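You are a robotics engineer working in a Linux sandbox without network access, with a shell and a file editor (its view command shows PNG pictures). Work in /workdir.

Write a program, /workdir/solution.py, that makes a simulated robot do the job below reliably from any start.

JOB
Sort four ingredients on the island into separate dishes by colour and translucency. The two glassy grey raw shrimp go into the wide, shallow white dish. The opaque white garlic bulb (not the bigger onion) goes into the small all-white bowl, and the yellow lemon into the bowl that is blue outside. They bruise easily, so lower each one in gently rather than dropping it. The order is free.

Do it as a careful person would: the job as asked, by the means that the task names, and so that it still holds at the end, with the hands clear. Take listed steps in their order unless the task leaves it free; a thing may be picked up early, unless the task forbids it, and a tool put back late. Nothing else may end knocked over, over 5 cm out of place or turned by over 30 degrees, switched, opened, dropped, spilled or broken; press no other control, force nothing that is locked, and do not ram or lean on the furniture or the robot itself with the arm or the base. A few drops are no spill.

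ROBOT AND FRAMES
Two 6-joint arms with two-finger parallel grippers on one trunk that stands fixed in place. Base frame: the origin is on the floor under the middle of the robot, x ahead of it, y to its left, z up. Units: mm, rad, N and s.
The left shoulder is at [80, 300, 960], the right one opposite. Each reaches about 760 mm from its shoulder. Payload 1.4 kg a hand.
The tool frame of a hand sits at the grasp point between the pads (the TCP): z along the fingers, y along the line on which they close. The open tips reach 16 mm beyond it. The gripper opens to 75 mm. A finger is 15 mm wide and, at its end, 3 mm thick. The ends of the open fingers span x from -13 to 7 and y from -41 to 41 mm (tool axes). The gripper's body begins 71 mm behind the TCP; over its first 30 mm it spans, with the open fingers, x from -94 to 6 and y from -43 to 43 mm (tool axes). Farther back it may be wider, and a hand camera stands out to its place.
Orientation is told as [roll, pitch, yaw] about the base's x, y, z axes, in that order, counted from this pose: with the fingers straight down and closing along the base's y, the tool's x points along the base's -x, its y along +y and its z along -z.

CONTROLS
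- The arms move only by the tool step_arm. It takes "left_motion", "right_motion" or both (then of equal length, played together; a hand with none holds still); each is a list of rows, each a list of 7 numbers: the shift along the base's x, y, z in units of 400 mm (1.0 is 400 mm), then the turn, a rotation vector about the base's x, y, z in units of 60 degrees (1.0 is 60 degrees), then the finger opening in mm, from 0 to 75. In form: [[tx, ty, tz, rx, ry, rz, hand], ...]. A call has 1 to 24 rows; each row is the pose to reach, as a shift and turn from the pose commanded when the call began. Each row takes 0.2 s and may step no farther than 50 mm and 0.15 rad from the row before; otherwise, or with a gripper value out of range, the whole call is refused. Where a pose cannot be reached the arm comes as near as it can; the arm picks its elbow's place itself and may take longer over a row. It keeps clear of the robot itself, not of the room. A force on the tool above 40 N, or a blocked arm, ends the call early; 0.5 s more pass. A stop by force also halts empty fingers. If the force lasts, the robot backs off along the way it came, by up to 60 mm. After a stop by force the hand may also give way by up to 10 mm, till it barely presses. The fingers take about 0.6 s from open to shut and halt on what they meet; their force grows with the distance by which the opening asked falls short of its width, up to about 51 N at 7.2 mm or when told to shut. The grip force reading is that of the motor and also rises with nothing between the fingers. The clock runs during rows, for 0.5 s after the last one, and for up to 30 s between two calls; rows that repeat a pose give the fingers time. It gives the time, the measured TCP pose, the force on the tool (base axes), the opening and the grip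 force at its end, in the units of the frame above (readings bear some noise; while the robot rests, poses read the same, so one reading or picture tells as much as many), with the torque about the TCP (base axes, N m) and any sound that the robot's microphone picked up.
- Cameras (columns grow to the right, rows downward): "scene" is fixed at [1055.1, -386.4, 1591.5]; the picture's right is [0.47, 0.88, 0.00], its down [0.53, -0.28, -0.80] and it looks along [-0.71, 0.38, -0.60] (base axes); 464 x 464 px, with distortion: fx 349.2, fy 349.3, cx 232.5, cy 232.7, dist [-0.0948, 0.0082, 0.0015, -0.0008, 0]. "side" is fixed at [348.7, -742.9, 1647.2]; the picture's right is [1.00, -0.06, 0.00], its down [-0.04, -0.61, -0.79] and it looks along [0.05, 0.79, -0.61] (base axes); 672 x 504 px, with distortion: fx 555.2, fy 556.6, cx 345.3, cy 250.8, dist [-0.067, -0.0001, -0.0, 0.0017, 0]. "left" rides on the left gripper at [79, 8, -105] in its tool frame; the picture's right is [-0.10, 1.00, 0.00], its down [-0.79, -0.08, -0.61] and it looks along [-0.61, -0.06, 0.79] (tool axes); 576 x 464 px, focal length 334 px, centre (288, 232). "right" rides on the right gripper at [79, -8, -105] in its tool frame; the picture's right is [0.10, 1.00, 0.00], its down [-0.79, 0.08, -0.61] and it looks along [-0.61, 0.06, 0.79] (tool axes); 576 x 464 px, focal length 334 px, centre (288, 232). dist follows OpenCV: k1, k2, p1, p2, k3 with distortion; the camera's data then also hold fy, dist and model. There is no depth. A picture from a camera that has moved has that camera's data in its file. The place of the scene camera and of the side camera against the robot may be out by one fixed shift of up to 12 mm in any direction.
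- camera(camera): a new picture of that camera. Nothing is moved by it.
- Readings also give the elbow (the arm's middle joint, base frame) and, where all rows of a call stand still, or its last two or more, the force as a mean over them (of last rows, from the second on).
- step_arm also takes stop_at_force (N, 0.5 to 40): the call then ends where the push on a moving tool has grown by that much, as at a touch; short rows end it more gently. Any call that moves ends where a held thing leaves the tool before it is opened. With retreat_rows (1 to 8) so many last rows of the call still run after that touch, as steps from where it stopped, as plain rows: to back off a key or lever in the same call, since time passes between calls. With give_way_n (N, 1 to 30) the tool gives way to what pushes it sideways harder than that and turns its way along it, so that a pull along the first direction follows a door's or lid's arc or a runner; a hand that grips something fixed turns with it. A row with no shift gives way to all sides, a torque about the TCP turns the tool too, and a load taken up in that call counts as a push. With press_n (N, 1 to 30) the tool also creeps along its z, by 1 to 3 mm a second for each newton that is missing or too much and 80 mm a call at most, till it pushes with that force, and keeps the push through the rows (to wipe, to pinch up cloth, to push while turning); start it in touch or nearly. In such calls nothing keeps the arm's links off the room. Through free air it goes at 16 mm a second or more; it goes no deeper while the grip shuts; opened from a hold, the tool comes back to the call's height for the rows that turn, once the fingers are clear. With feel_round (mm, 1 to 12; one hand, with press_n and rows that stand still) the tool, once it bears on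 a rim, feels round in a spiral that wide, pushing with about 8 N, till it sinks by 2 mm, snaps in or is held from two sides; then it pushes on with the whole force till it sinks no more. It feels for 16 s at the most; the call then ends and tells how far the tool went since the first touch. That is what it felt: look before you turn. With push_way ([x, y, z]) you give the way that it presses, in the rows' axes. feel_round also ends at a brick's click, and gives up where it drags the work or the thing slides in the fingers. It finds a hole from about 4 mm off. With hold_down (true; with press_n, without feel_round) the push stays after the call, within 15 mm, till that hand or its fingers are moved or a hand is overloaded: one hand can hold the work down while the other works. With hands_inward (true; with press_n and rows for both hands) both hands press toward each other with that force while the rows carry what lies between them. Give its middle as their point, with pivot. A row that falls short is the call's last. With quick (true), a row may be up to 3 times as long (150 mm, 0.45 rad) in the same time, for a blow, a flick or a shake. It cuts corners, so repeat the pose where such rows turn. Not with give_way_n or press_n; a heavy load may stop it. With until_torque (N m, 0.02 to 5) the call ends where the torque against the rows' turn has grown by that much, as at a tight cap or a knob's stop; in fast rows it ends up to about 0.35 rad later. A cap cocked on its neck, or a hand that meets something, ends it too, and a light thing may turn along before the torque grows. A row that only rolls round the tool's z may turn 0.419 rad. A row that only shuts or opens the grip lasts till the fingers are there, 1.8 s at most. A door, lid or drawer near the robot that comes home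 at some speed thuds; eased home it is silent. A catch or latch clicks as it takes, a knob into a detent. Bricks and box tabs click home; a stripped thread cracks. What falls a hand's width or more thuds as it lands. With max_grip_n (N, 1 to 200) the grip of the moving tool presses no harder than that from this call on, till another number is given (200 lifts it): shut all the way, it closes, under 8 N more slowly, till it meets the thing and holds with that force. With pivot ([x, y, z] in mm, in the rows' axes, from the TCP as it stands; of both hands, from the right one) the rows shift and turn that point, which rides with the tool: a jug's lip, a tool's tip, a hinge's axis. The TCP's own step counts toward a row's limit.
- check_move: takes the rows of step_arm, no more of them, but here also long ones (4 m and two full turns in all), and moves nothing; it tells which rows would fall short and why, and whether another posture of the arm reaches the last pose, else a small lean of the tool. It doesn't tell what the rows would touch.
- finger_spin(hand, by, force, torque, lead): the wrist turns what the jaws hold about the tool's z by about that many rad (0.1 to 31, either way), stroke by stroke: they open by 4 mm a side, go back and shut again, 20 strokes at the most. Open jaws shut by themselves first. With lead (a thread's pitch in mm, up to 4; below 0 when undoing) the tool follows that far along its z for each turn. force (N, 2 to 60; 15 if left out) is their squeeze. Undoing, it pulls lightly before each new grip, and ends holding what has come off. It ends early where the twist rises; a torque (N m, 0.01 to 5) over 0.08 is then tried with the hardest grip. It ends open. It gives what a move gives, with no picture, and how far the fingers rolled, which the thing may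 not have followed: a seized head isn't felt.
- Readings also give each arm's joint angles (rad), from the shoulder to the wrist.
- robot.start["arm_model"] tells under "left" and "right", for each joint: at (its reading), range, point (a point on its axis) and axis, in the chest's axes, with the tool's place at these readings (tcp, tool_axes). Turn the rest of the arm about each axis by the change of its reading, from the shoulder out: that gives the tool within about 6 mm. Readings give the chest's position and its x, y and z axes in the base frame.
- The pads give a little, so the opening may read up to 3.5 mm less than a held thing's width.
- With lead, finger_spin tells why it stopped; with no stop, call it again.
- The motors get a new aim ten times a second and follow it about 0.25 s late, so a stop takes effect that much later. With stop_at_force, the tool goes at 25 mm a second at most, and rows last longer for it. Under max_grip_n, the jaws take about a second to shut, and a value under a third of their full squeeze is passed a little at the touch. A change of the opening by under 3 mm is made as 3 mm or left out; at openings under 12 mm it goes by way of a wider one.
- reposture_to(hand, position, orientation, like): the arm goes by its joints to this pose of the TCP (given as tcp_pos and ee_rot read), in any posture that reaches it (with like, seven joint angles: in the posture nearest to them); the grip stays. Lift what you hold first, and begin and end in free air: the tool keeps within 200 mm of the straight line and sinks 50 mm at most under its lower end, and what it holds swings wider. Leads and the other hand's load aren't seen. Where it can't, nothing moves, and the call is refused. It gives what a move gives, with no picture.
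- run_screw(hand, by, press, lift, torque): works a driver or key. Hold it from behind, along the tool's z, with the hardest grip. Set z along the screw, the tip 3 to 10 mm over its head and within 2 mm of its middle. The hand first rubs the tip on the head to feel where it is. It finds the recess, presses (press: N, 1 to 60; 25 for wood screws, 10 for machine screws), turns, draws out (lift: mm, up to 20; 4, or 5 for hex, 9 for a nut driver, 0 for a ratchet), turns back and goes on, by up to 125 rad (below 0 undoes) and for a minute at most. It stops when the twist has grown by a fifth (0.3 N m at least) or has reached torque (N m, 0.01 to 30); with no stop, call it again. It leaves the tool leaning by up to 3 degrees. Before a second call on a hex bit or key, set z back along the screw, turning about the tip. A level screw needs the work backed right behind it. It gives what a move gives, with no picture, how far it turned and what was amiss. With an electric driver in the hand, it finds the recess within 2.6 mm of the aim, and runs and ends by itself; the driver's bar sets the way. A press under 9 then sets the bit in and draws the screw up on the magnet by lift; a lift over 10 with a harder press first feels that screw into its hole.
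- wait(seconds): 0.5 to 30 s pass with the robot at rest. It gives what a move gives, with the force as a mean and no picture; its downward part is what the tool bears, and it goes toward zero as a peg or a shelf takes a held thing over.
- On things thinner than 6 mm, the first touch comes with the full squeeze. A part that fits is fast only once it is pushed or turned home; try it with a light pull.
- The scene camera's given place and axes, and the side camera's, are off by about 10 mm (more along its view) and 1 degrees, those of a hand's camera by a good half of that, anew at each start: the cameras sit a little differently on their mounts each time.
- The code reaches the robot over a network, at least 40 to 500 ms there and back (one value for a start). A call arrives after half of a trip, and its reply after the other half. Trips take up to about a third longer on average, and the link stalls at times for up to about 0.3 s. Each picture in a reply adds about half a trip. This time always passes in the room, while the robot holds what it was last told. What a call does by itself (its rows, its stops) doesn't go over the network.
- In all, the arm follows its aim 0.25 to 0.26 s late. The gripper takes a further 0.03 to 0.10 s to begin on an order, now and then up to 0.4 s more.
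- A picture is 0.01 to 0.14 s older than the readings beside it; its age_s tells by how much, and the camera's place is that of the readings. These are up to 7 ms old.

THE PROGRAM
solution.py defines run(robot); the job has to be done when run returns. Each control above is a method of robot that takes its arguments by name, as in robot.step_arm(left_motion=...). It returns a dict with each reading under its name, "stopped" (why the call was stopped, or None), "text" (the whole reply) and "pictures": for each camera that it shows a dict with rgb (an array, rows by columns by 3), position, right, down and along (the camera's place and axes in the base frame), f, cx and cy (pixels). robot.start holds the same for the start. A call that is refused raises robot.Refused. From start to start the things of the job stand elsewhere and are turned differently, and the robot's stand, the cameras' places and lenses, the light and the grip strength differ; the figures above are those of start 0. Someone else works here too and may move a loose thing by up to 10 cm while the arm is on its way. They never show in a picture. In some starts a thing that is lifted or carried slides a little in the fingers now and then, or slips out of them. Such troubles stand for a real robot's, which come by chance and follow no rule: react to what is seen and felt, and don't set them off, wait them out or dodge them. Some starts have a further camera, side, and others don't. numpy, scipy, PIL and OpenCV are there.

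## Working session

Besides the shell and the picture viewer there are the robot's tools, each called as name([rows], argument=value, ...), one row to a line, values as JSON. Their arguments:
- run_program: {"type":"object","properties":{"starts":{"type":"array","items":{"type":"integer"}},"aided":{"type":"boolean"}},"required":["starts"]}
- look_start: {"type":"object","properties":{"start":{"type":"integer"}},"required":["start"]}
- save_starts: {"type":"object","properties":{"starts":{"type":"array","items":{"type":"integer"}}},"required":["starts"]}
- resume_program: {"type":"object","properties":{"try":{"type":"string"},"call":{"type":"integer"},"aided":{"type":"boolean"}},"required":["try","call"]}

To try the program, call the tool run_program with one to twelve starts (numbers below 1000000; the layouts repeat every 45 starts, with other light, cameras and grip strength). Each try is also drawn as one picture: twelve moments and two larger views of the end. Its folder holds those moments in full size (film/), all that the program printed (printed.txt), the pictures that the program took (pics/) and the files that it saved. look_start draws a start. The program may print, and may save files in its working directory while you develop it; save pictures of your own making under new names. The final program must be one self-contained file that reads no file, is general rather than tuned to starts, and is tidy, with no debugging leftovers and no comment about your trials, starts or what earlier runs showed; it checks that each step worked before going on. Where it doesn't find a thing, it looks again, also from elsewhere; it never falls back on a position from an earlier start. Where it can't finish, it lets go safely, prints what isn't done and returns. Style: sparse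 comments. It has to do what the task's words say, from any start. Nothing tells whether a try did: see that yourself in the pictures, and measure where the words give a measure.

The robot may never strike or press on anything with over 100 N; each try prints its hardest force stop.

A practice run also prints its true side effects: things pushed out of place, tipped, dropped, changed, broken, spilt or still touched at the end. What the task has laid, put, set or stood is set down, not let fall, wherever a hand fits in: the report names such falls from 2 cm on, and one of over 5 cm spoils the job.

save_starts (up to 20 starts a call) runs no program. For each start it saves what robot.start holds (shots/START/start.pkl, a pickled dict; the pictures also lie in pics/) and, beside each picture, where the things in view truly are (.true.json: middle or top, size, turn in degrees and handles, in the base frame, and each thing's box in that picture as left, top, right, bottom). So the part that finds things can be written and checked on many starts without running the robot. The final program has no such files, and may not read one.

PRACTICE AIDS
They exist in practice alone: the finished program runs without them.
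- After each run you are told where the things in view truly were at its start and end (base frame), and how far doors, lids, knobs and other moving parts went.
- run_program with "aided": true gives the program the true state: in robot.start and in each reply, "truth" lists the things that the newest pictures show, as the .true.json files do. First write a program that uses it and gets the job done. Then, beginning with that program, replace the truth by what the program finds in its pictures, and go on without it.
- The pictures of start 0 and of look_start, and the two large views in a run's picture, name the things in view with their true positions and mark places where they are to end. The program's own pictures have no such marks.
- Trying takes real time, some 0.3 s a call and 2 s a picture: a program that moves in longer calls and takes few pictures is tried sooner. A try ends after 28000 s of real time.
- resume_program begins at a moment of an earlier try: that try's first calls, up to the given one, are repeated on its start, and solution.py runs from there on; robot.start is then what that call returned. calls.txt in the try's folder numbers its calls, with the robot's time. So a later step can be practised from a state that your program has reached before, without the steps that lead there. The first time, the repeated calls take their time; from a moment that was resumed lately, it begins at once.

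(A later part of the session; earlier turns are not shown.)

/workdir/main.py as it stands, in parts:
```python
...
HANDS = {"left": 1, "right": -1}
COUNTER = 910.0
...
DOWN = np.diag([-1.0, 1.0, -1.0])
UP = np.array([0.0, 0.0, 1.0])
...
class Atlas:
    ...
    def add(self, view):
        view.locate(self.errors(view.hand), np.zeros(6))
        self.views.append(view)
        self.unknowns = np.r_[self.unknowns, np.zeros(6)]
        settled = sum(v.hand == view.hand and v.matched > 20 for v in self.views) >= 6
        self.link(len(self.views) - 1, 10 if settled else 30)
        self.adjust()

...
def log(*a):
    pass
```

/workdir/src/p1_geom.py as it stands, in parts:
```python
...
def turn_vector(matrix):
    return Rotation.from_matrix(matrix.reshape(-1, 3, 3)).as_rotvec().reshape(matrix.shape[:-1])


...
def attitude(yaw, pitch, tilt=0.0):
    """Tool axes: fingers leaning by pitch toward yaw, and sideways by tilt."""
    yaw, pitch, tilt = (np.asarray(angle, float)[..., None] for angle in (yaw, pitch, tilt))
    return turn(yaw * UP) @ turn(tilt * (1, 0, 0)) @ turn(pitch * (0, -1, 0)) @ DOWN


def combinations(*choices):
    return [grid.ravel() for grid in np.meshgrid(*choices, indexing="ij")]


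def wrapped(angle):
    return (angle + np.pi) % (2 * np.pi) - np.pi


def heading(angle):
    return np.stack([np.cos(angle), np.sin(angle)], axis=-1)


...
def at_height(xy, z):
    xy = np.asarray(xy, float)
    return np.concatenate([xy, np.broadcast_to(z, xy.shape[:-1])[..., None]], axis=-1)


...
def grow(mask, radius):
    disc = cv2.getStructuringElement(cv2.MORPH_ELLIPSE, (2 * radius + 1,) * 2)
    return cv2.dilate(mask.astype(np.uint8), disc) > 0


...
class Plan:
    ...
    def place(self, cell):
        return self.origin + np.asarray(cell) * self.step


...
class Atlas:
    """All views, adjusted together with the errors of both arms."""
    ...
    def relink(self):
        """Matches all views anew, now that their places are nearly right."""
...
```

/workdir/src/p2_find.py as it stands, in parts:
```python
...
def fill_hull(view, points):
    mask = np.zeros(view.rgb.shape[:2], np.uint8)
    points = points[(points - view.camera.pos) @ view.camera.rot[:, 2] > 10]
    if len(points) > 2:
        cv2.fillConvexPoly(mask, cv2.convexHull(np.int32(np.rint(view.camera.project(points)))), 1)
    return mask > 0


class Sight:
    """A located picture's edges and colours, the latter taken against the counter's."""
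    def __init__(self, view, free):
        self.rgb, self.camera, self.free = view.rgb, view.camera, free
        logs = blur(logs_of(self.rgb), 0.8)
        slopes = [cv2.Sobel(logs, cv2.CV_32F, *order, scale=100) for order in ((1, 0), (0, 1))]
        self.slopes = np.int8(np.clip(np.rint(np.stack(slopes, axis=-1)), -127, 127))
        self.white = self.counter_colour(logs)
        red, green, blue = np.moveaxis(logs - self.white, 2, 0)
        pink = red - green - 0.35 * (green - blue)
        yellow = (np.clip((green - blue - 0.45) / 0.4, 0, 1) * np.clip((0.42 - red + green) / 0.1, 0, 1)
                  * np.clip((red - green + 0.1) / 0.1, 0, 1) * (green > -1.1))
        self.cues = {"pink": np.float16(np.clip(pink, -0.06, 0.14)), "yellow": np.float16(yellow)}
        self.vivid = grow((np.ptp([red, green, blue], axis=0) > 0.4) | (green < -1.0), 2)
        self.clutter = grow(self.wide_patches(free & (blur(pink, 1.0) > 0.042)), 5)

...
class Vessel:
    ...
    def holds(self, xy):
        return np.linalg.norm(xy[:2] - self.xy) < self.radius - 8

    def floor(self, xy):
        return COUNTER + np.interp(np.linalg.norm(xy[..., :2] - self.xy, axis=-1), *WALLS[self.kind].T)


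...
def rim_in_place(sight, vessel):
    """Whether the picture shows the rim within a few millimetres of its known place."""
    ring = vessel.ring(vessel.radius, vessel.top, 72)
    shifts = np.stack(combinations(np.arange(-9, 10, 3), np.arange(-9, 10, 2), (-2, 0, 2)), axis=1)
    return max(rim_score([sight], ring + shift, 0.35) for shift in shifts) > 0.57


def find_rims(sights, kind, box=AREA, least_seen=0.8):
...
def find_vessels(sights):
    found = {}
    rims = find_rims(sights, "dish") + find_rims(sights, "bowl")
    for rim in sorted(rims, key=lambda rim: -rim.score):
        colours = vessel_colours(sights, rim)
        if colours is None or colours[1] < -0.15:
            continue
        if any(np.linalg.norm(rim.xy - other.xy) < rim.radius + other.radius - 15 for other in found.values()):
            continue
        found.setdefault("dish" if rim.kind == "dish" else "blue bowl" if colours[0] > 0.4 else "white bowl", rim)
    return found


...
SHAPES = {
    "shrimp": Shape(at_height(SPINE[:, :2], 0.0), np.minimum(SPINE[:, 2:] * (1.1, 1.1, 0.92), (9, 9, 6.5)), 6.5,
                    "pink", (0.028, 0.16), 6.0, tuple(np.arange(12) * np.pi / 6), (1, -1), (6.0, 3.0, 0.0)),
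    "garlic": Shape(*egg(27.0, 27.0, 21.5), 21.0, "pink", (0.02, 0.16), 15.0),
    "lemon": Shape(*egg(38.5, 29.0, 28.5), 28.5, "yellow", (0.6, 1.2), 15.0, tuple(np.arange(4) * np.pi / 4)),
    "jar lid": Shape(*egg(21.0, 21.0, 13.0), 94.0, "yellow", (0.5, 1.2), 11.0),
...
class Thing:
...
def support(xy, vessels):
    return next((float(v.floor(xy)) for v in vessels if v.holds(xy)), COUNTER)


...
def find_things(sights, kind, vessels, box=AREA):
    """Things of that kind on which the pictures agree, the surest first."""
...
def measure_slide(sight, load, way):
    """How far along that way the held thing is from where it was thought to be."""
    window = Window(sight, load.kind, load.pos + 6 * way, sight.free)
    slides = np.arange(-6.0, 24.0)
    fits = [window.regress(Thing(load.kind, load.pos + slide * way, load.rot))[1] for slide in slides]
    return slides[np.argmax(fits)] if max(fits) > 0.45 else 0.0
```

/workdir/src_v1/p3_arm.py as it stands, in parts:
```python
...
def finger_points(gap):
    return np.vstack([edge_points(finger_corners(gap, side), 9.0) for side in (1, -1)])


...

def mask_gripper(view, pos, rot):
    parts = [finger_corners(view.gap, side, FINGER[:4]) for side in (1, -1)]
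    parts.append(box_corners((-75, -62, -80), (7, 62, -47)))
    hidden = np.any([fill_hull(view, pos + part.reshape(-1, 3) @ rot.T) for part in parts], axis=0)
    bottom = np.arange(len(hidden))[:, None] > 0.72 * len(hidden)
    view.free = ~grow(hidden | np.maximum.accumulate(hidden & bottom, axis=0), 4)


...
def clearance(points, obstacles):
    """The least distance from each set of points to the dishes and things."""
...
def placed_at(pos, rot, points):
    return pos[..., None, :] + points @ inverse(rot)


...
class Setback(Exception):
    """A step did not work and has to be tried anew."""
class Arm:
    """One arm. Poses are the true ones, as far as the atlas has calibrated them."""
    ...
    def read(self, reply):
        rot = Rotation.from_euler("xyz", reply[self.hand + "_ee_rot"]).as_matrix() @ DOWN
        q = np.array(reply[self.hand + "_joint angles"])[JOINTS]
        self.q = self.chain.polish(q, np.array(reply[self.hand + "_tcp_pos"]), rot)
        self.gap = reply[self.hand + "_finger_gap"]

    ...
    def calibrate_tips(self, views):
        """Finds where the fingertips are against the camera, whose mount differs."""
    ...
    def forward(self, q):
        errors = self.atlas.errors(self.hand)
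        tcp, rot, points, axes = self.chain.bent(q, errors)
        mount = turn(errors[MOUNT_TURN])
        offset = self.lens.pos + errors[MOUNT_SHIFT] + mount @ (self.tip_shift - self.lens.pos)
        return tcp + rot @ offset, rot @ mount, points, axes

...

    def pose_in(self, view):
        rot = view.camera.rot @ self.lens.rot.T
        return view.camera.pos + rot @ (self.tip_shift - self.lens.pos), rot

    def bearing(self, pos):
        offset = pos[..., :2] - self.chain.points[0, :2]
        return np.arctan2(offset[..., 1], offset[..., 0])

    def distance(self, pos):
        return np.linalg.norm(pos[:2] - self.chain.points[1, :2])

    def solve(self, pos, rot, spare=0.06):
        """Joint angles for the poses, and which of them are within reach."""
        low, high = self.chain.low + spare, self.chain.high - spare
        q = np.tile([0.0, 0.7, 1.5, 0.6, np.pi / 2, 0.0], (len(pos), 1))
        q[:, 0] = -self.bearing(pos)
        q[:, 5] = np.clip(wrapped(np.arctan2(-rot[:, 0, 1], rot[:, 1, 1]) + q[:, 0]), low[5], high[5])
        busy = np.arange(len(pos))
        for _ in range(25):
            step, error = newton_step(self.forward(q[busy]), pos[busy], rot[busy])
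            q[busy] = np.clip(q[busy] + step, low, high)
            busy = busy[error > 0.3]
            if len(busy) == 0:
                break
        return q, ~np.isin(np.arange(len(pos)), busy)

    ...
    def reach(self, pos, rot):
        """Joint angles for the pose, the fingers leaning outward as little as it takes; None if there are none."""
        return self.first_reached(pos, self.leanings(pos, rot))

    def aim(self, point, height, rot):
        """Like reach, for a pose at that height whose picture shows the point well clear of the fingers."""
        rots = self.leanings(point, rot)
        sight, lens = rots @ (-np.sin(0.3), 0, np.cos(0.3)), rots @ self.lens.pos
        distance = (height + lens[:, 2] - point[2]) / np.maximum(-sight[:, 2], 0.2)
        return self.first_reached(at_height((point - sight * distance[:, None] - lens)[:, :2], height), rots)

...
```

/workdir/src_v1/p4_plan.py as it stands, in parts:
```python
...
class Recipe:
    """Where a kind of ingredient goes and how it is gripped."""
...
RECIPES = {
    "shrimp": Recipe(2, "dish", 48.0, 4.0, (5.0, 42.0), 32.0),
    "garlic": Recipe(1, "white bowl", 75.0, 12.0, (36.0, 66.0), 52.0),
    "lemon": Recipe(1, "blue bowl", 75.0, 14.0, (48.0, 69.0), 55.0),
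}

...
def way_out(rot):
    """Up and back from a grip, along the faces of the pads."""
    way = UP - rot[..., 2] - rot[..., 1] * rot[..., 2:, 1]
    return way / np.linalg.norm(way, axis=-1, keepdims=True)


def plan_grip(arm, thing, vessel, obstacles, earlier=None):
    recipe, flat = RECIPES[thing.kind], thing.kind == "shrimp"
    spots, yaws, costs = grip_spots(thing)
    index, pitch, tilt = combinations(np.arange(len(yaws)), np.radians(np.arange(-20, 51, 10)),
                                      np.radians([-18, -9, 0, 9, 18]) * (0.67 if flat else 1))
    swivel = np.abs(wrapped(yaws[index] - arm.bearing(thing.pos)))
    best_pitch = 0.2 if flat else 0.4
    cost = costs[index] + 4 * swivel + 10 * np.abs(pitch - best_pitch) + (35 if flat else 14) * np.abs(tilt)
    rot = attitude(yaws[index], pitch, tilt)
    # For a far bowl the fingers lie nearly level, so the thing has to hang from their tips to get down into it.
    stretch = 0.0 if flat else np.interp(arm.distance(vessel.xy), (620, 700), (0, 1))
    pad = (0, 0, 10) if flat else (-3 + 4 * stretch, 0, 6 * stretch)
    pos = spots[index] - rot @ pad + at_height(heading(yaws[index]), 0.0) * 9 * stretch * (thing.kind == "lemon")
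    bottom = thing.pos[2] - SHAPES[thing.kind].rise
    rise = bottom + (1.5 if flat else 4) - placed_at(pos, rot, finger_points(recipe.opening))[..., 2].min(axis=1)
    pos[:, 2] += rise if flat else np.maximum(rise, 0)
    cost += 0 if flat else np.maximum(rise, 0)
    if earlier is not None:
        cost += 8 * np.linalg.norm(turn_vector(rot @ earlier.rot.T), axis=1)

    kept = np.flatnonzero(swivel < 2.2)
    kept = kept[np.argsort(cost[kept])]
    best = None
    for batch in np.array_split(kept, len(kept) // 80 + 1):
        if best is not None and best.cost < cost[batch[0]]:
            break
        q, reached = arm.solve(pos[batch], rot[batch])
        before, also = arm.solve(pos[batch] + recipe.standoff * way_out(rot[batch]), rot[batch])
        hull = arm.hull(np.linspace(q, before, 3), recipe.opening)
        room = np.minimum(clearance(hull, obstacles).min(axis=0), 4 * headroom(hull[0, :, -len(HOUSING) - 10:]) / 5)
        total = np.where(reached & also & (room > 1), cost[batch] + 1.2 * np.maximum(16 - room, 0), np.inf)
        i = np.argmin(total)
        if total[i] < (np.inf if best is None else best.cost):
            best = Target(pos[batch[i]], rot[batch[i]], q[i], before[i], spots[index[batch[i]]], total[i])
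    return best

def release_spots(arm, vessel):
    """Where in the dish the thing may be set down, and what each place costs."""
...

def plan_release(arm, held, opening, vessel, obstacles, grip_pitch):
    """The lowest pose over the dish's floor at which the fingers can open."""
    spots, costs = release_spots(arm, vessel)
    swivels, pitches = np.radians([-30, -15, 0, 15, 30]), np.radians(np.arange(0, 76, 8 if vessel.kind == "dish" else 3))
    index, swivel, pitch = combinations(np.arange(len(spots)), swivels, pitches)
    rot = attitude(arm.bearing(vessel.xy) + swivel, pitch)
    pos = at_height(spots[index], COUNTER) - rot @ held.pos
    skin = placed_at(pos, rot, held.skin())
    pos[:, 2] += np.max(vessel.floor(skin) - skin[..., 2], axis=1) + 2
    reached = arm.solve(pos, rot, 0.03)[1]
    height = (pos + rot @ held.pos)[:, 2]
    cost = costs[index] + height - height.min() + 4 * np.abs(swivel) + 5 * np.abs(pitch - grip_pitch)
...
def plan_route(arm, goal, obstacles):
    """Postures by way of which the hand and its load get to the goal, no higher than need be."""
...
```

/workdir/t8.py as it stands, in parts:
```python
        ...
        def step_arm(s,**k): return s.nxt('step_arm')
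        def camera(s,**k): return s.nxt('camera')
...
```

```bash
cd /workdir && python3 - <<'P'
def sub(s,a,b):
    assert s.count(a)==1,a
    return s.replace(a,b)
s=open('src/p2_find.py').read()
s=sub(s,'''        slopes = [cv2.Sobel(logs, cv2.CV_32F, *order, scale=100) for order in ((1, 0), (0, 1))]
        self.slopes = np.int8(np.clip(np.rint(np.stack(slopes, axis=-1)), -127, 127))
''','''        du, dv = (cv2.Sobel(logs, cv2.CV_32F, *order, scale=100) for order in ((1, 0), (0, 1)))
        self.slopes = np.int8(np.rint(np.stack([du, dv], axis=-1) / np.maximum(np.hypot(du, dv) / 127, 1)[..., None]))
''')
open('src/p2_find.py','w').write(s)

s=open('src/p3_arm.py').read()
s=sub(s,'def mask_gripper(view, pos, rot):','def clear_of_gripper(view, pos, rot):')
s=sub(s,'    view.free = ~grow(hidden','    return ~grow(hidden')
s=sub(s,'''    def pose_in(self, view):
        rot = view.camera.rot @ self.lens.rot.T
        return view.camera.pos + rot @ (self.tip_shift - self.lens.pos), rot
''','''    def pose_in(self, view):
        rot = view.camera.rot @ self.lens.rot.T
        return view.camera.pos + rot @ (self.tip_shift - self.lens.pos), rot

    def sight(self, view):
        return Sight(view, clear_of_gripper(view, *self.pose_in(view)))

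    def load_at(self, tcp, rot):
        """The held thing as it stands in the room at that pose of the hand."""
        return Thing(self.held.kind, tcp + rot @ self.held.pos, rot @ self.held.rot)

    def holds_load(self):
        return self.held is not None and self.gap > RECIPES[self.held.kind].widths[0]
''')
s=sub(s,'def solve(self, pos, rot, spare=0.06):','def solve(self, pos, rot, spare=0.05):')
open('src/p3_arm.py','w').write(s)

s=open('src/p4_plan.py').read()
s=sub(s,'''    "shrimp": Recipe(2, "dish", 48.0, 4.0, (5.0, 42.0), 32.0),
    "garlic": Recipe(1, "white bowl", 75.0, 12.0, (36.0, 66.0), 52.0),
    "lemon": Recipe(1, "blue bowl", 75.0, 14.0, (48.0, 69.0), 55.0),
''','''    "lemon": Recipe(1, "blue bowl", 75.0, 14.0, (44.0, 69.0), 55.0),
    "garlic": Recipe(1, "white bowl", 75.0, 12.0, (34.0, 66.0), 52.0),
    "shrimp": Recipe(2, "dish", 48.0, 4.5, (5.0, 42.0), 32.0),
''')
s=sub(s,'''    index, pitch, tilt = combinations(np.arange(len(yaws)), np.radians(np.arange(-20, 51, 10)),
                                      np.radians([-18, -9, 0, 9, 18]) * (0.67 if flat else 1))
''','''    index, pitch, tilt, aside = combinations(np.arange(len(yaws)), np.radians(np.arange(-20, 51, 10)),
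                                             np.arange(-2, 3) * (0.1 if flat else 0.16),
                                             np.arange(-1, 2) * (10 if flat else 4))
''')
s=sub(s,'''    cost = costs[index] + 4 * swivel + 10 * np.abs(pitch - best_pitch) + (35 if flat else 14) * np.abs(tilt)
''','''    cost = (costs[index] + 4 * swivel + 10 * np.abs(pitch - best_pitch) + (90 if flat else 14) * np.abs(tilt)
            + 6 * (aside != 0))
''')
s=sub(s,'''    pos = spots[index] - rot @ pad + at_height(heading(yaws[index]), 0.0) * 9 * stretch * (thing.kind == "lemon")
''','''    pos = spots[index] - rot @ pad + aside[:, None] * rot[..., 1]
    if thing.kind == "lemon":
        pos += 9 * stretch * at_height(heading(yaws[index]), 0.0)
''')
s=sub(s,'(1.5 if flat else 4)','(1 if flat else 4)')
s=sub(s,'''        q, reached = arm.solve(pos[batch], rot[batch])
        before, also''','''        batch = batch[clearance(placed_at(pos[batch], rot[batch], finger_points(recipe.opening)), obstacles) > 1]
        if len(batch) == 0:
            continue
        q, reached = arm.solve(pos[batch], rot[batch])
        before, also''')
open('src/p4_plan.py','w').write(s)
P
cat > src/p5_job.py <<'E'
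# ---------------------------------------------------------------- the job

# Poses of the left hand from which the counter is searched: x, y, z, yaw, pitch. The right hand mirrors them.
SURVEY = np.array([(280, 320, 1080, 20, 20), (265, 440, 1085, 25, 20), (280, 220, 1080, -5, 20),
                   (290, 120, 1080, -15, 20), (380, 120, 1100, -15, 24), (380, 230, 1100, 0, 22),
                   (380, 340, 1110, 25, 24), (480, 300, 1100, 10, 30), (480, 160, 1100, -15, 30)], float)
# How each further search differs from the first.
SURVEY_CHANGES = ((0, 0, 0, 0, 0), (0, 0, 20, 10, 0), (0, 0, 80, 25, 10), (40, 0, 50, 5, 20), (-40, 0, 50, 15, 0))
# Further looks at one place: the hand's swivel, and how far short of the place it aims.
VANTAGES = ((0.0, 30.0), (0.5, 90.0), (-0.5, -40.0))
PARKED = (260.0, 340.0, 1080.0, 0.0, 22.0)
HOVER, OVERLOOK = 1040.0, 1110.0
MOST_TRIES = 6


class Sorter:
    def __init__(self, robot):
        self.robot, self.atlas = robot, Atlas()
        self.arms = [Arm(robot.start, hand, self.atlas) for hand in HANDS]
        self.vessels, self.jars, self.loose, self.placed = {}, [], [], []
        self.failures = dict.fromkeys(RECIPES, 0)

    # ---- moving

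    def drive(self, routes, step=30.0, **options):
        """Takes each arm through its postures; returns why that ended early, if it did."""
        paths = {}
        for arm, stops in routes.items():
            stops = [arm.sent] + [np.clip(stop, arm.chain.low, arm.chain.high) for stop in stops]
            path = np.vstack([arm.sent] + [arm.path(a, b, step) for a, b in zip(stops, stops[1:])])
            paths[arm] = np.vstack([path[1:-1], path[-2] + np.outer((0.65, 0.9, 1), path[-1] - path[-2])])
        count = max(len(path) for path in paths.values())
        for first in range(0, count, 24):
            rows = np.arange(first, min(first + 24, count))
            parts = {arm: path[np.minimum(rows, len(path) - 1)] for arm, path in paths.items()}
            motions = {arm.hand + "_motion": arm.rows(part) for arm, part in parts.items()}
            try:
                reply = self.robot.step_arm(**motions, **options)
            except self.robot.Refused as refusal:
                return f"a move was refused: {refusal}"
            trouble = reply["stopped"] or next((key for key in reply if "out of reach" in key), None)
            for arm in self.arms:
                arm.read(reply)
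            for arm, part in parts.items():
                arm.sent = arm.q if trouble else part[-1]
                log('  drive', arm.hand[0], len(part), arm.pose[0].round(1), 'miss', (arm.pose[0] - arm.forward(part[-1])[0]).round(1), 'F', reply[arm.hand + '_ft_force'], 'gap', arm.gap, reply[arm.hand + '_grasp_force'], trouble or '')  #DBG
            if trouble:
                return trouble
        return None

    def move(self, arm, stops, step=30.0, **options):
        trouble = self.drive({arm: stops}, step, **options)
        if trouble:
            raise Setback(trouble)
        if arm.held is not None and not arm.holds_load():
            raise Setback(f"the {arm.held.kind} slipped out")

    def travel(self, arm, goal):
        if goal is None:
            raise Setback("a pose is out of reach")
        self.move(arm, plan_route(arm, goal, self.obstacles()), 30.0 if arm.held is None else 20.0)

    def creep(self, arm, goal, within):
        """Closes the last millimetres by the readings, since the soft joints stop short or overshoot."""
        for _ in range(5):
            miss = arm.pose[0] - arm.forward(goal)[0]
            resting = miss[2] > 0 and arm.pose[0][2] - arm.forward(arm.sent)[0][2] > 9
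            if resting or (np.linalg.norm(miss[:2]) < within + 0.5 and -2 * within < miss[2] < within):
                break
            self.move(arm, [goal + np.clip(arm.sent - goal + 0.6 * (goal - arm.q), -0.06, 0.06)])
        log('  crept', (arm.pose[0] - arm.forward(goal)[0]).round(1))  #DBG

    def descend(self, arm, target):
        way = np.linalg.norm(arm.forward(target.before)[0] - target.pos)
        self.move(arm, [target.q + (target.before - target.q) * share for share in (0.8, 4 / way)], 6.0)
        self.creep(arm, target.q, 1.2)

    def set_fingers(self, arm, opening, **options):
        arm.opening = min(opening, 75.0)
        self.move(arm, [arm.sent], **options)

    def posture_for(self, arm, x, y, z, yaw, pitch):
        side = HANDS[arm.hand]
        goal = arm.reach(np.array([x, side * y, z]), attitude(side * np.radians(yaw), np.radians(pitch)))
        return arm.q if goal is None else goal

    def rise(self, arm, height):
        """Backs the hand out upward from wherever it is."""
        tcp, rot = arm.pose
        if tcp[2] < height - 5:
            clear = tcp + 25 * (way_out(rot) if tcp[2] > COUNTER else UP)
            stops = [arm.reach(clear, rot), arm.reach(at_height(clear[:2], height), rot)]
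            self.drive({arm: [stop for stop in stops if stop is not None] or [arm.q]}, 20.0)

    def park(self, arm):
        goal = self.posture_for(arm, *PARKED)
        for _ in range(2):
            if np.linalg.norm(arm.pose[0] - arm.forward(goal)[0]) > 30:
                if self.drive({arm: plan_route(arm, goal, self.obstacles())}):
                    self.rise(arm, arm.pose[0][2] + 50)

    def face(self, arm, point, height, pitch, swivel=0.0, short=0.0):
        """Moves to where the camera shows the point; tells whether there is such a pose."""
        bearing = arm.bearing(point)
        goal = arm.aim(point - np.r_[short * heading(bearing), 0], height, attitude(bearing + swivel, pitch))
        if goal is None or arm.forward(goal)[0][0] < 170:
            return False
        self.travel(arm, goal)
        return True

    # ---- looking

    def obstacles(self, skip=None):
        return [*self.vessels.values(), *(t for t in self.jars + self.loose + self.placed if t is not skip)]

    def missing(self, kind):
        return RECIPES[kind].count - sum(thing.kind == kind for thing in self.placed)

    def at_home(self, thing):
        vessel = self.vessels.get(RECIPES[thing.kind].vessel)
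        return vessel is not None and vessel.holds(thing.pos)

    def shoot(self, arm):
        view = arm.view(self.robot.camera(camera=arm.hand)["pictures"][arm.hand])
        self.atlas.add(view)
        return view

    def look(self, arm):
        return arm.sight(self.shoot(arm))

    def sweep(self, change):
        """Pictures of the whole counter; the first ones also calibrate the arms."""
        first = not self.atlas.views
        views = {arm: [] for arm in self.arms}
        for pose in SURVEY + change:
            self.drive({arm: [self.posture_for(arm, *pose)] for arm in self.arms})
            for arm in self.arms:
                views[arm].append(self.shoot(arm))
        self.drive({arm: [self.posture_for(arm, *PARKED)] for arm in self.arms})
        if first:
            self.atlas.relink()
            for arm in self.arms:
                arm.calibrate_tips(views[arm])
        return [arm.sight(view) for arm in self.arms for view in views[arm]]

    def survey(self, change):
        sights = self.sweep(change)
        self.vessels.update(find_vessels(sights))
        vessels = list(self.vessels.values())
        self.jars = [lid for lid in find_things(sights, "jar lid", vessels) if lid.score > 0.72]
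        self.loose = []
        for kind in RECIPES:
            if self.missing(kind):
                found = find_things(sights, kind, vessels)
                log(kind, [(t.pos[:2].round().tolist(), round(t.score, 2)) for t in found])  #DBG
                found = [thing for thing in found if self.is_new(thing)]
                for thing in found[:self.missing(kind)]:
                    self.enter(thing)
        log('vessels', {k: (v.xy.round(1).tolist(), round(v.score, 2)) for k, v in self.vessels.items()}, 'jars', [j.pos[:2].round().tolist() for j in self.jars])  #DBG

    def is_new(self, seen, skip=None):
        known = (thing for thing in self.loose + self.placed if thing is not skip)
        return all(np.linalg.norm((seen.pos - thing.pos)[:2]) > 24 for thing in known)

    def enter(self, thing):
        (self.placed if self.at_home(thing) else self.loose).append(thing)

    def forget(self, thing):
        self.loose = [other for other in self.loose if other is not thing]

    def spot(self, sight, thing, reach):
        """The thing as the picture shows it, at or near its last place."""
        box = thing.pos[:2] + np.array([[-reach], [reach]])
        found = [seen for seen in find_things([sight], thing.kind, list(self.vessels.values()), box)
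                 if seen.score > 0.68 and self.is_new(seen, thing)]
        log('  spot', thing.kind, [((t.pos - thing.pos).round(1).tolist(), round(np.degrees(wrapped(t.yaw - thing.yaw))), int(t.rot[2, 2]), round(t.score, 2)) for t in found])  #DBG
        return max(found, key=lambda seen: seen.score - np.linalg.norm(seen.pos - thing.pos) / 800, default=None)

    def search(self, arm, thing, reach):
        """Looks for the thing from above its last place, and from both sides."""
        self.rise(arm, HOVER)
        for swivel, short in VANTAGES:
            if self.face(arm, thing.pos, OVERLOOK, 0.4, swivel, short):
                seen = self.spot(self.look(arm), thing, reach)
                if seen is not None:
                    return seen
        return None

    def follow(self, arm, thing):
        """Updates the places of the thing and its neighbours from a new picture."""
        sight = self.look(arm)
        for other in self.loose:
            if other is not thing and np.linalg.norm(other.pos - thing.pos) < 200 and other.kind != thing.kind:
                seen = self.spot(sight, other, 110.0)
                if seen is not None:
                    other.pos, other.rot = seen.pos, seen.rot
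        seen = self.spot(sight, thing, 130.0) or self.search(arm, thing, 150.0)
        if seen is None:
            self.forget(thing)
            raise Setback(f"the {thing.kind} is not where it was")
        thing.pos, thing.rot = seen.pos, seen.rot

    def look_past_load(self, arm):
        """A picture with the held thing masked out, and whether that has slid down in the fingers."""
        sight = self.look(arm)
        tcp, rot = arm.pose_in(sight)
        down = rot[:, 1] * rot[2, 1] - UP
        slide = measure_slide(sight, arm.load_at(tcp, rot), down)
        log('  slide', slide)  #DBG
        if slide > 4:
            log('NOTE slide', arm.held.kind, slide)  #DBG
            arm.held.pos = arm.held.pos + (slide - 2) * down @ rot
        sight.free = sight.free & ~grow(fill_hull(sight, arm.load_at(tcp, rot).skin()), 12)
        return sight, slide > 4

    def locate_vessel(self, arm, vessel):
        """Finds the dish anew with the load in hand; returns how far it is from its last place."""
        others = [other for other in self.vessels.values() if other is not vessel]
        for (swivel, short), height in zip(((0.0, 0.0), *VANTAGES), (75, 130, 130, 130)):
            if not self.face(arm, at_height(vessel.xy, vessel.top), vessel.top + height, 0.5, swivel, short):
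                continue
            sight, _ = self.look_past_load(arm)
            for rim in find_rims([sight], vessel.kind, vessel.xy + np.array([[-130.0], [130.0]]), 0.4):
                if all(rim.apart_from(other) for other in others):
                    shift = rim.xy - vessel.xy
                    log('  rim', shift.round(1), round(rim.score, 2))  #DBG
                    for thing in self.placed:
                        if vessel.holds(thing.pos):
                            thing.pos = thing.pos + np.r_[shift, 0]
                    vessel.xy = rim.xy
                    return np.linalg.norm(shift)
            log('NOTE rim not found', swivel, height)  #DBG
        raise Setback("a dish is not where it was")

    # ---- handling

    def vessel_for(self, thing):
        return self.vessels[RECIPES[thing.kind].vessel]

    def grip_for(self, arm, thing, earlier=None):
        grip = plan_grip(arm, thing, self.vessel_for(thing), self.obstacles(thing), earlier)
        log('  grip', grip and (grip.pos.round(1), np.degrees(Rotation.from_matrix(grip.rot @ DOWN).as_euler('xyz')).round(), round(grip.cost, 1)))  #DBG
        return grip

    def choose_arm(self, thing):
        """The handier of the arms that can take the thing and reach its dish, and its grip."""
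        vessel = self.vessel_for(thing)
        beyond = {arm: arm.distance(vessel.xy) - vessel.radius for arm in self.arms}
        for arm in sorted(self.arms, key=lambda arm: max(arm.distance(thing.pos) + 50, beyond[arm])):
            grip = self.grip_for(arm, thing) if beyond[arm] < 670 else None
            if grip is not None:
                return arm, grip
        return None, None

    def close_in(self, arm, thing, grip):
        """Brings the hand to just before the grip, looking anew until the thing lies as planned."""
        self.travel(arm, arm.aim(thing.pos, HOVER, grip.rot))
        for _ in range(6):
            self.follow(arm, thing)
            grip = self.grip_for(arm, thing, grip)
            if grip is None:
                raise Setback(f"there is no room to grip the {thing.kind}")
            (tcp, rot), aim = arm.pose, arm.forward(grip.before)[0]
            if np.linalg.norm(tcp - aim) < 10 and np.linalg.norm(turn_vector(rot @ grip.rot.T)) < 0.2:
                return grip
            arm.opening = RECIPES[thing.kind].opening
            self.travel(arm, grip.before)
            self.creep(arm, grip.before, 3.5)
        raise Setback(f"the {thing.kind} does not stay in place")

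    def pick(self, arm, thing, grip):
        recipe = RECIPES[thing.kind]
        self.descend(arm, grip)
        self.set_fingers(arm, 0.0, max_grip_n=recipe.force * (1.3 if self.failures[thing.kind] > 1 else 1))
        if not recipe.widths[0] < arm.gap < recipe.widths[1]:
            raise Setback(f"the fingers missed the {thing.kind}")
        tcp, rot = arm.pose
        centring = ((grip.spot - tcp) @ rot[:, 1]) * rot[:, 1]
        arm.held = Thing(thing.kind, (thing.pos - centring - tcp) @ rot, rot.T @ thing.rot)
        self.forget(thing)
        self.move(arm, [grip.before], 8.0)

    def hover_over_vessel(self, arm, grip):
        """Carries the load to above its place in the dish, checking that neither has shifted."""
        vessel = self.vessel_for(arm.held)
        self.locate_vessel(arm, vessel)
        confirmed = False
        for _ in range(5):
            release = plan_release(arm, vessel, self.obstacles(), np.arccos(-grip.rot[2, 2]))
            if release is None:
                raise Setback(f"the {RECIPES[arm.held.kind].vessel} is out of reach")
            log('  release', release.pos.round(1), (release.spot - np.r_[vessel.xy, COUNTER]).round(1), np.degrees(Rotation.from_matrix(release.rot @ DOWN).as_euler('xyz')).round(), round(release.cost, 1))  #DBG
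            self.travel(arm, release.before)
            self.creep(arm, release.before, 3.5)
            sight, slid = self.look_past_load(arm)
            if not (confirmed or rim_in_place(sight, vessel)):
                log('NOTE rim not in place')  #DBG
                confirmed = self.locate_vessel(arm, vessel) < 12
            elif not slid:
                return release
        raise Setback(f"the {arm.held.kind} could not be brought over its dish")

    def set_down(self, arm, target):
        """Lowers the load, lets go and backs off; returns where it was left."""
        self.descend(arm, target)
        thing, opening = arm.load_at(*arm.pose), arm.release_opening()
        arm.held = None
        self.drive_open(arm, opening, target.before)
        return thing

    def drive_open(self, arm, opening, *stops):
        arm.opening = min(opening, 75.0)
        self.drive({arm: [arm.sent]})
        if stops:
            self.drive({arm: stops}, 10.0)

    def carry(self, arm, grip):
        """Sets the load down in its dish, or else where it was taken from; returns where it was left."""
        for _ in range(2):
            try:
                return self.set_down(arm, self.hover_over_vessel(arm, grip))
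            except Setback as setback:
                log('SETBACK carry', setback)  #DBG
                if not arm.holds_load():
                    raise
                self.rise(arm, HOVER)
        self.travel(arm, grip.before)
        return self.set_down(arm, grip)

    def let_go(self, arm):
        """Frees the hand after a setback; a thing that it still holds is lowered first."""
        if arm.holds_load():
            tcp, rot = arm.pose
            skin = arm.load_at(tcp, rot).skin()
            drop = min(point[2] - support(point[:2], self.vessels.values()) for point in skin)
            low = arm.reach(tcp - drop * UP, rot)
            self.drive({arm: [arm.q if low is None else low]}, 5.0, stop_at_force=15.0)
        arm.held = None
        self.drive_open(arm, arm.gap + 15)
        self.rise(arm, HOVER)

    def sort(self, thing):
        """One try at getting the thing into its dish, and a look at where it ended."""
        arm, grip = self.choose_arm(thing)
        log('==', thing.kind, arm and arm.hand, thing.pos.round())  #DBG
        if arm is None:
            return
        for other in self.arms:
            if other is not arm:
                self.park(other)
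        try:
            grip = self.close_in(arm, thing, grip)
            self.pick(arm, thing, grip)
            left = self.carry(arm, grip)
        except Setback as setback:
            log('SETBACK', setback)  #DBG
            left = None if arm.held is None else arm.load_at(*arm.pose)
            self.let_go(arm)
        arm.opening = 75.0
        if left is not None:
            left.pos[2] = support(left.pos[:2], self.vessels.values()) + SHAPES[left.kind].rise
            try:
                seen = self.search(arm, left, 200.0)
            except Setback:
                seen = None
            if seen is not None:
                self.enter(seen)
            log('NOTE left unseen' if seen is None else '  left', left.kind, seen and self.at_home(seen))  #DBG

    def next_thing(self):
        ready = [thing for thing in self.loose
                 if RECIPES[thing.kind].vessel in self.vessels and self.failures[thing.kind] < MOST_TRIES]
        return min(ready, key=lambda thing: self.failures[thing.kind], default=None)

    def work(self):
        for arm in self.arms:
            self.rise(arm, 1020.0)
        for change in SURVEY_CHANGES:
            for arm in self.arms:
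                self.park(arm)
            self.survey(change)
            while (thing := self.next_thing()) is not None:
                missing = self.missing(thing.kind)
                self.sort(thing)
                if self.missing(thing.kind) == missing:
                    self.failures[thing.kind] += 1
                    self.loose.sort(key=lambda other: other is thing)
            if not any(self.missing(kind) and self.failures[kind] < MOST_TRIES for kind in RECIPES):
                break
        for arm in self.arms:
            self.park(arm)


def run(robot):
    sorter = Sorter(robot)
    robot.sorter = sorter  #DBG
    sorter.work()
    for kind, recipe in RECIPES.items():
        if sorter.missing(kind):
            print(f"Not done: {sorter.missing(kind)} {kind} not seen in the {recipe.vessel}.")
E
python3 - <<'P'
def sub(s,a,b):
    assert s.count(a)==1,a
    return s.replace(a,b)
s=open('/workdir/src/p2_find.py').read()
s=sub(s,'''    def floor(self, xy):''','''    def apart_from(self, other):
        return np.linalg.norm(self.xy - other.xy) > self.radius + other.radius - 15

    def floor(self, xy):''')
s=sub(s,'''        if colours is None or colours[1] < -0.15:
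            continue
        if any(np.linalg.norm(rim.xy - other.xy) < rim.radius + other.radius - 15 for other in found.values()):
            continue
        found.setdefault("dish" if rim.kind == "dish" else "blue bowl" if colours[0] > 0.4 else "white bowl", rim)
''','''        if colours is not None and colours[1] > -0.15 and all(rim.apart_from(other) for other in found.values()):
            found.setdefault("dish" if rim.kind == "dish" else "blue bowl" if colours[0] > 0.4 else "white bowl", rim)
''')
open('/workdir/src/p2_find.py','w').write(s)
s=open('/workdir/src/p3_arm.py').read()
s=sub(s,'''    def bearing(self, pos):''','''    def release_opening(self):
        return min(75.0, self.gap + (12 if self.held.kind == "shrimp" else 9))

    def bearing(self, pos):''')
open('/workdir/src/p3_arm.py','w').write(s)
s=open('/workdir/src/p4_plan.py').read()
s=sub(s,'def plan_release(arm, held, opening, vessel, obstacles, grip_pitch):','def plan_release(arm, vessel, obstacles, grip_pitch):')
s=sub(s,'''    spots, costs = release_spots(arm, vessel)
''','''    held, opening = arm.held, arm.release_opening()
    spots, costs = release_spots(arm, vessel)
''')
open('/workdir/src/p4_plan.py','w').write(s)
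P
./build.sh; cat t_plan.py | head -60; ls cache
```

```text
from dv import *
import main
np.set_printoptions(suppress=True)
for n,A,T in sets():
    if n not in ('14','22','41'): continue
    for v in A.views: read_colours(v)
    S=Sorter.__new__(Sorter); S.atlas=A; S.arms=list(A.arms.values()); S.placed=[]; S.vessels=find_vessels(A.views); V=list(S.vessels.values())
    S.jars=[l for l in find_things(A.views,'jar lid',V) if l.score>0.75]
    S.loose=sum((find_things(A.views,k,V)[:r.count] for k,r in RECIPES.items()),[])
    main.log=print
    for th in list(S.loose):
        arm=S.choose_arm(th); t=time.time(); print(n,th.kind,arm.hand,th.pos.round(),round(np.degrees(th.yaw)))
        g=S.grip_for(arm,th); t1=time.time()
        held=Thing(th.kind,(th.pos-g.pos)@g.rot,g.rot.T@th.rot); S.loose=[o for o in S.loose if o is not th]
        ves=S.vessels[RECIPES[th.kind].vessel]
        r=plan_release(arm,held,{'shrimp':28,'garlic':62,'lemon':66}[th.kind],ves,S.obstacles(),np.arccos(-g.rot[2,2]))
        if r is None: print('  none', arm.distance(ves.xy)); continue
        print('  release',round(arm.distance(ves.xy)), r.pos.round(1), (r.spot - np.r_[ves.xy, COUNTER]).round(1), np.degrees(Rotation.from_matrix(r.rot @ DOWN).as_euler('xyz')).round(), round(r.cost, 1),'t',round(t1-t,2),round(time.time()-t1,2))
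        S.placed.append(Thing(th.kind,r.spot,r.rot@held.rot))
006_start14.pkl
006_start17.pkl
006_start22.pkl
006_start3.pkl
006_start35.pkl
006_start37.pkl
006_start41.pkl
006_start5.pkl
006_start56.pkl
006_start6.pkl
held_start53.pkl
held_start60.pkl
shrimpwin.pkl
```

```bash
cd /workdir && ls && cat build.sh && wc -l src/*.py main.py final.py && cat dev_solution.py
```

```text
__pycache__
ba.py
build.sh
cache
crops.py
dev_solution.py
dv.py
final.py
kfit.py
kin.py
lib0.py
main.py
mont.py
mot.py
pics
plan.py
pv.py
reg.py
rp.py
runs
shots
solution.py
src
src_v1
start0
t1.py
t10.py
t11.py
t2.py
t3.py
t4.py
t5.py
t6.py
t7.py
t8.py
t9.py
t_far.py
t_fr.py
t_g.py
t_g2.py
t_lay.py
t_mem.py
t_plan.py
t_prep.py
t_reg.py
t_shape.py
t_slide.py
t_th.py
t_v.py
t_ves.py
view
viz.py
#!/bin/bash
cd /workdir; python3 - <<'P'
import glob
s='\n\n'.join(open(f).read() for f in sorted(glob.glob('src/p*.py')))
open('main.py','w').write(s+'\n\ndef log(*a):\n    pass\n')
open('final.py','w').write(''.join(l for l in s.splitlines(True) if not l.rstrip().endswith('#DBG')))
P
   359 src/p1_geom.py
   399 src/p2_find.py
   211 src/p3_arm.py
   164 src/p4_plan.py
   400 src/p5_job.py
  1545 main.py
  1524 final.py
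  4602 total
import sys; sys.path.insert(0,'/workdir')
import main, pickle, traceback, numpy as np, time
np.set_printoptions(suppress=True, linewidth=200)
class Wrap:
    def __init__(s, robot):
        s.r=robot; s.start=robot.start; s.Refused=robot.Refused; s.calls=[]; s.f=open('log.txt','w'); s.truth={}; s.clock=0
    def note(s, name, kw, reply):
        s.clock=reply.get('clock',s.clock)
        s.calls.append((name,kw,dict(reply)))
        if reply.get('stopped') or 'sound' in str(list(reply)): s.log('   TEXT', reply.get('stopped'), [(k,v) for k,v in reply.items() if 'sound' in k or 'hear' in k])
        return reply
    def step_arm(s, **kw): return s.note('step_arm',kw,s.r.step_arm(**kw))
    def camera(s, **kw): return s.note('camera',kw,s.r.camera(**kw))
    def wait(s, **kw): return s.note('wait',kw,s.r.wait(**kw))
    def log(s,*a):
        print(f'{len(s.calls):3d} {s.clock:5.1f}',*a,file=s.f,flush=True)
        if str(a[0]).startswith(('SETBACK','NOTE')): print(len(s.calls),*a)
def run(robot):
    w=Wrap(robot); main.log=w.log
    try: main.run(w)
    except Exception:
        traceback.print_exc(file=sys.stdout)
    cams=[(v.hand,v.camera,v.matched) for v in w.sorter.atlas.views]
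    pickle.dump(dict(start=robot.start,calls=w.calls,cams=cams,unknowns=w.sorter.atlas.unknowns,tips={a.hand:(a.lens,a.tip_shift) for a in w.sorter.arms}),open('log.pkl','wb'))
```

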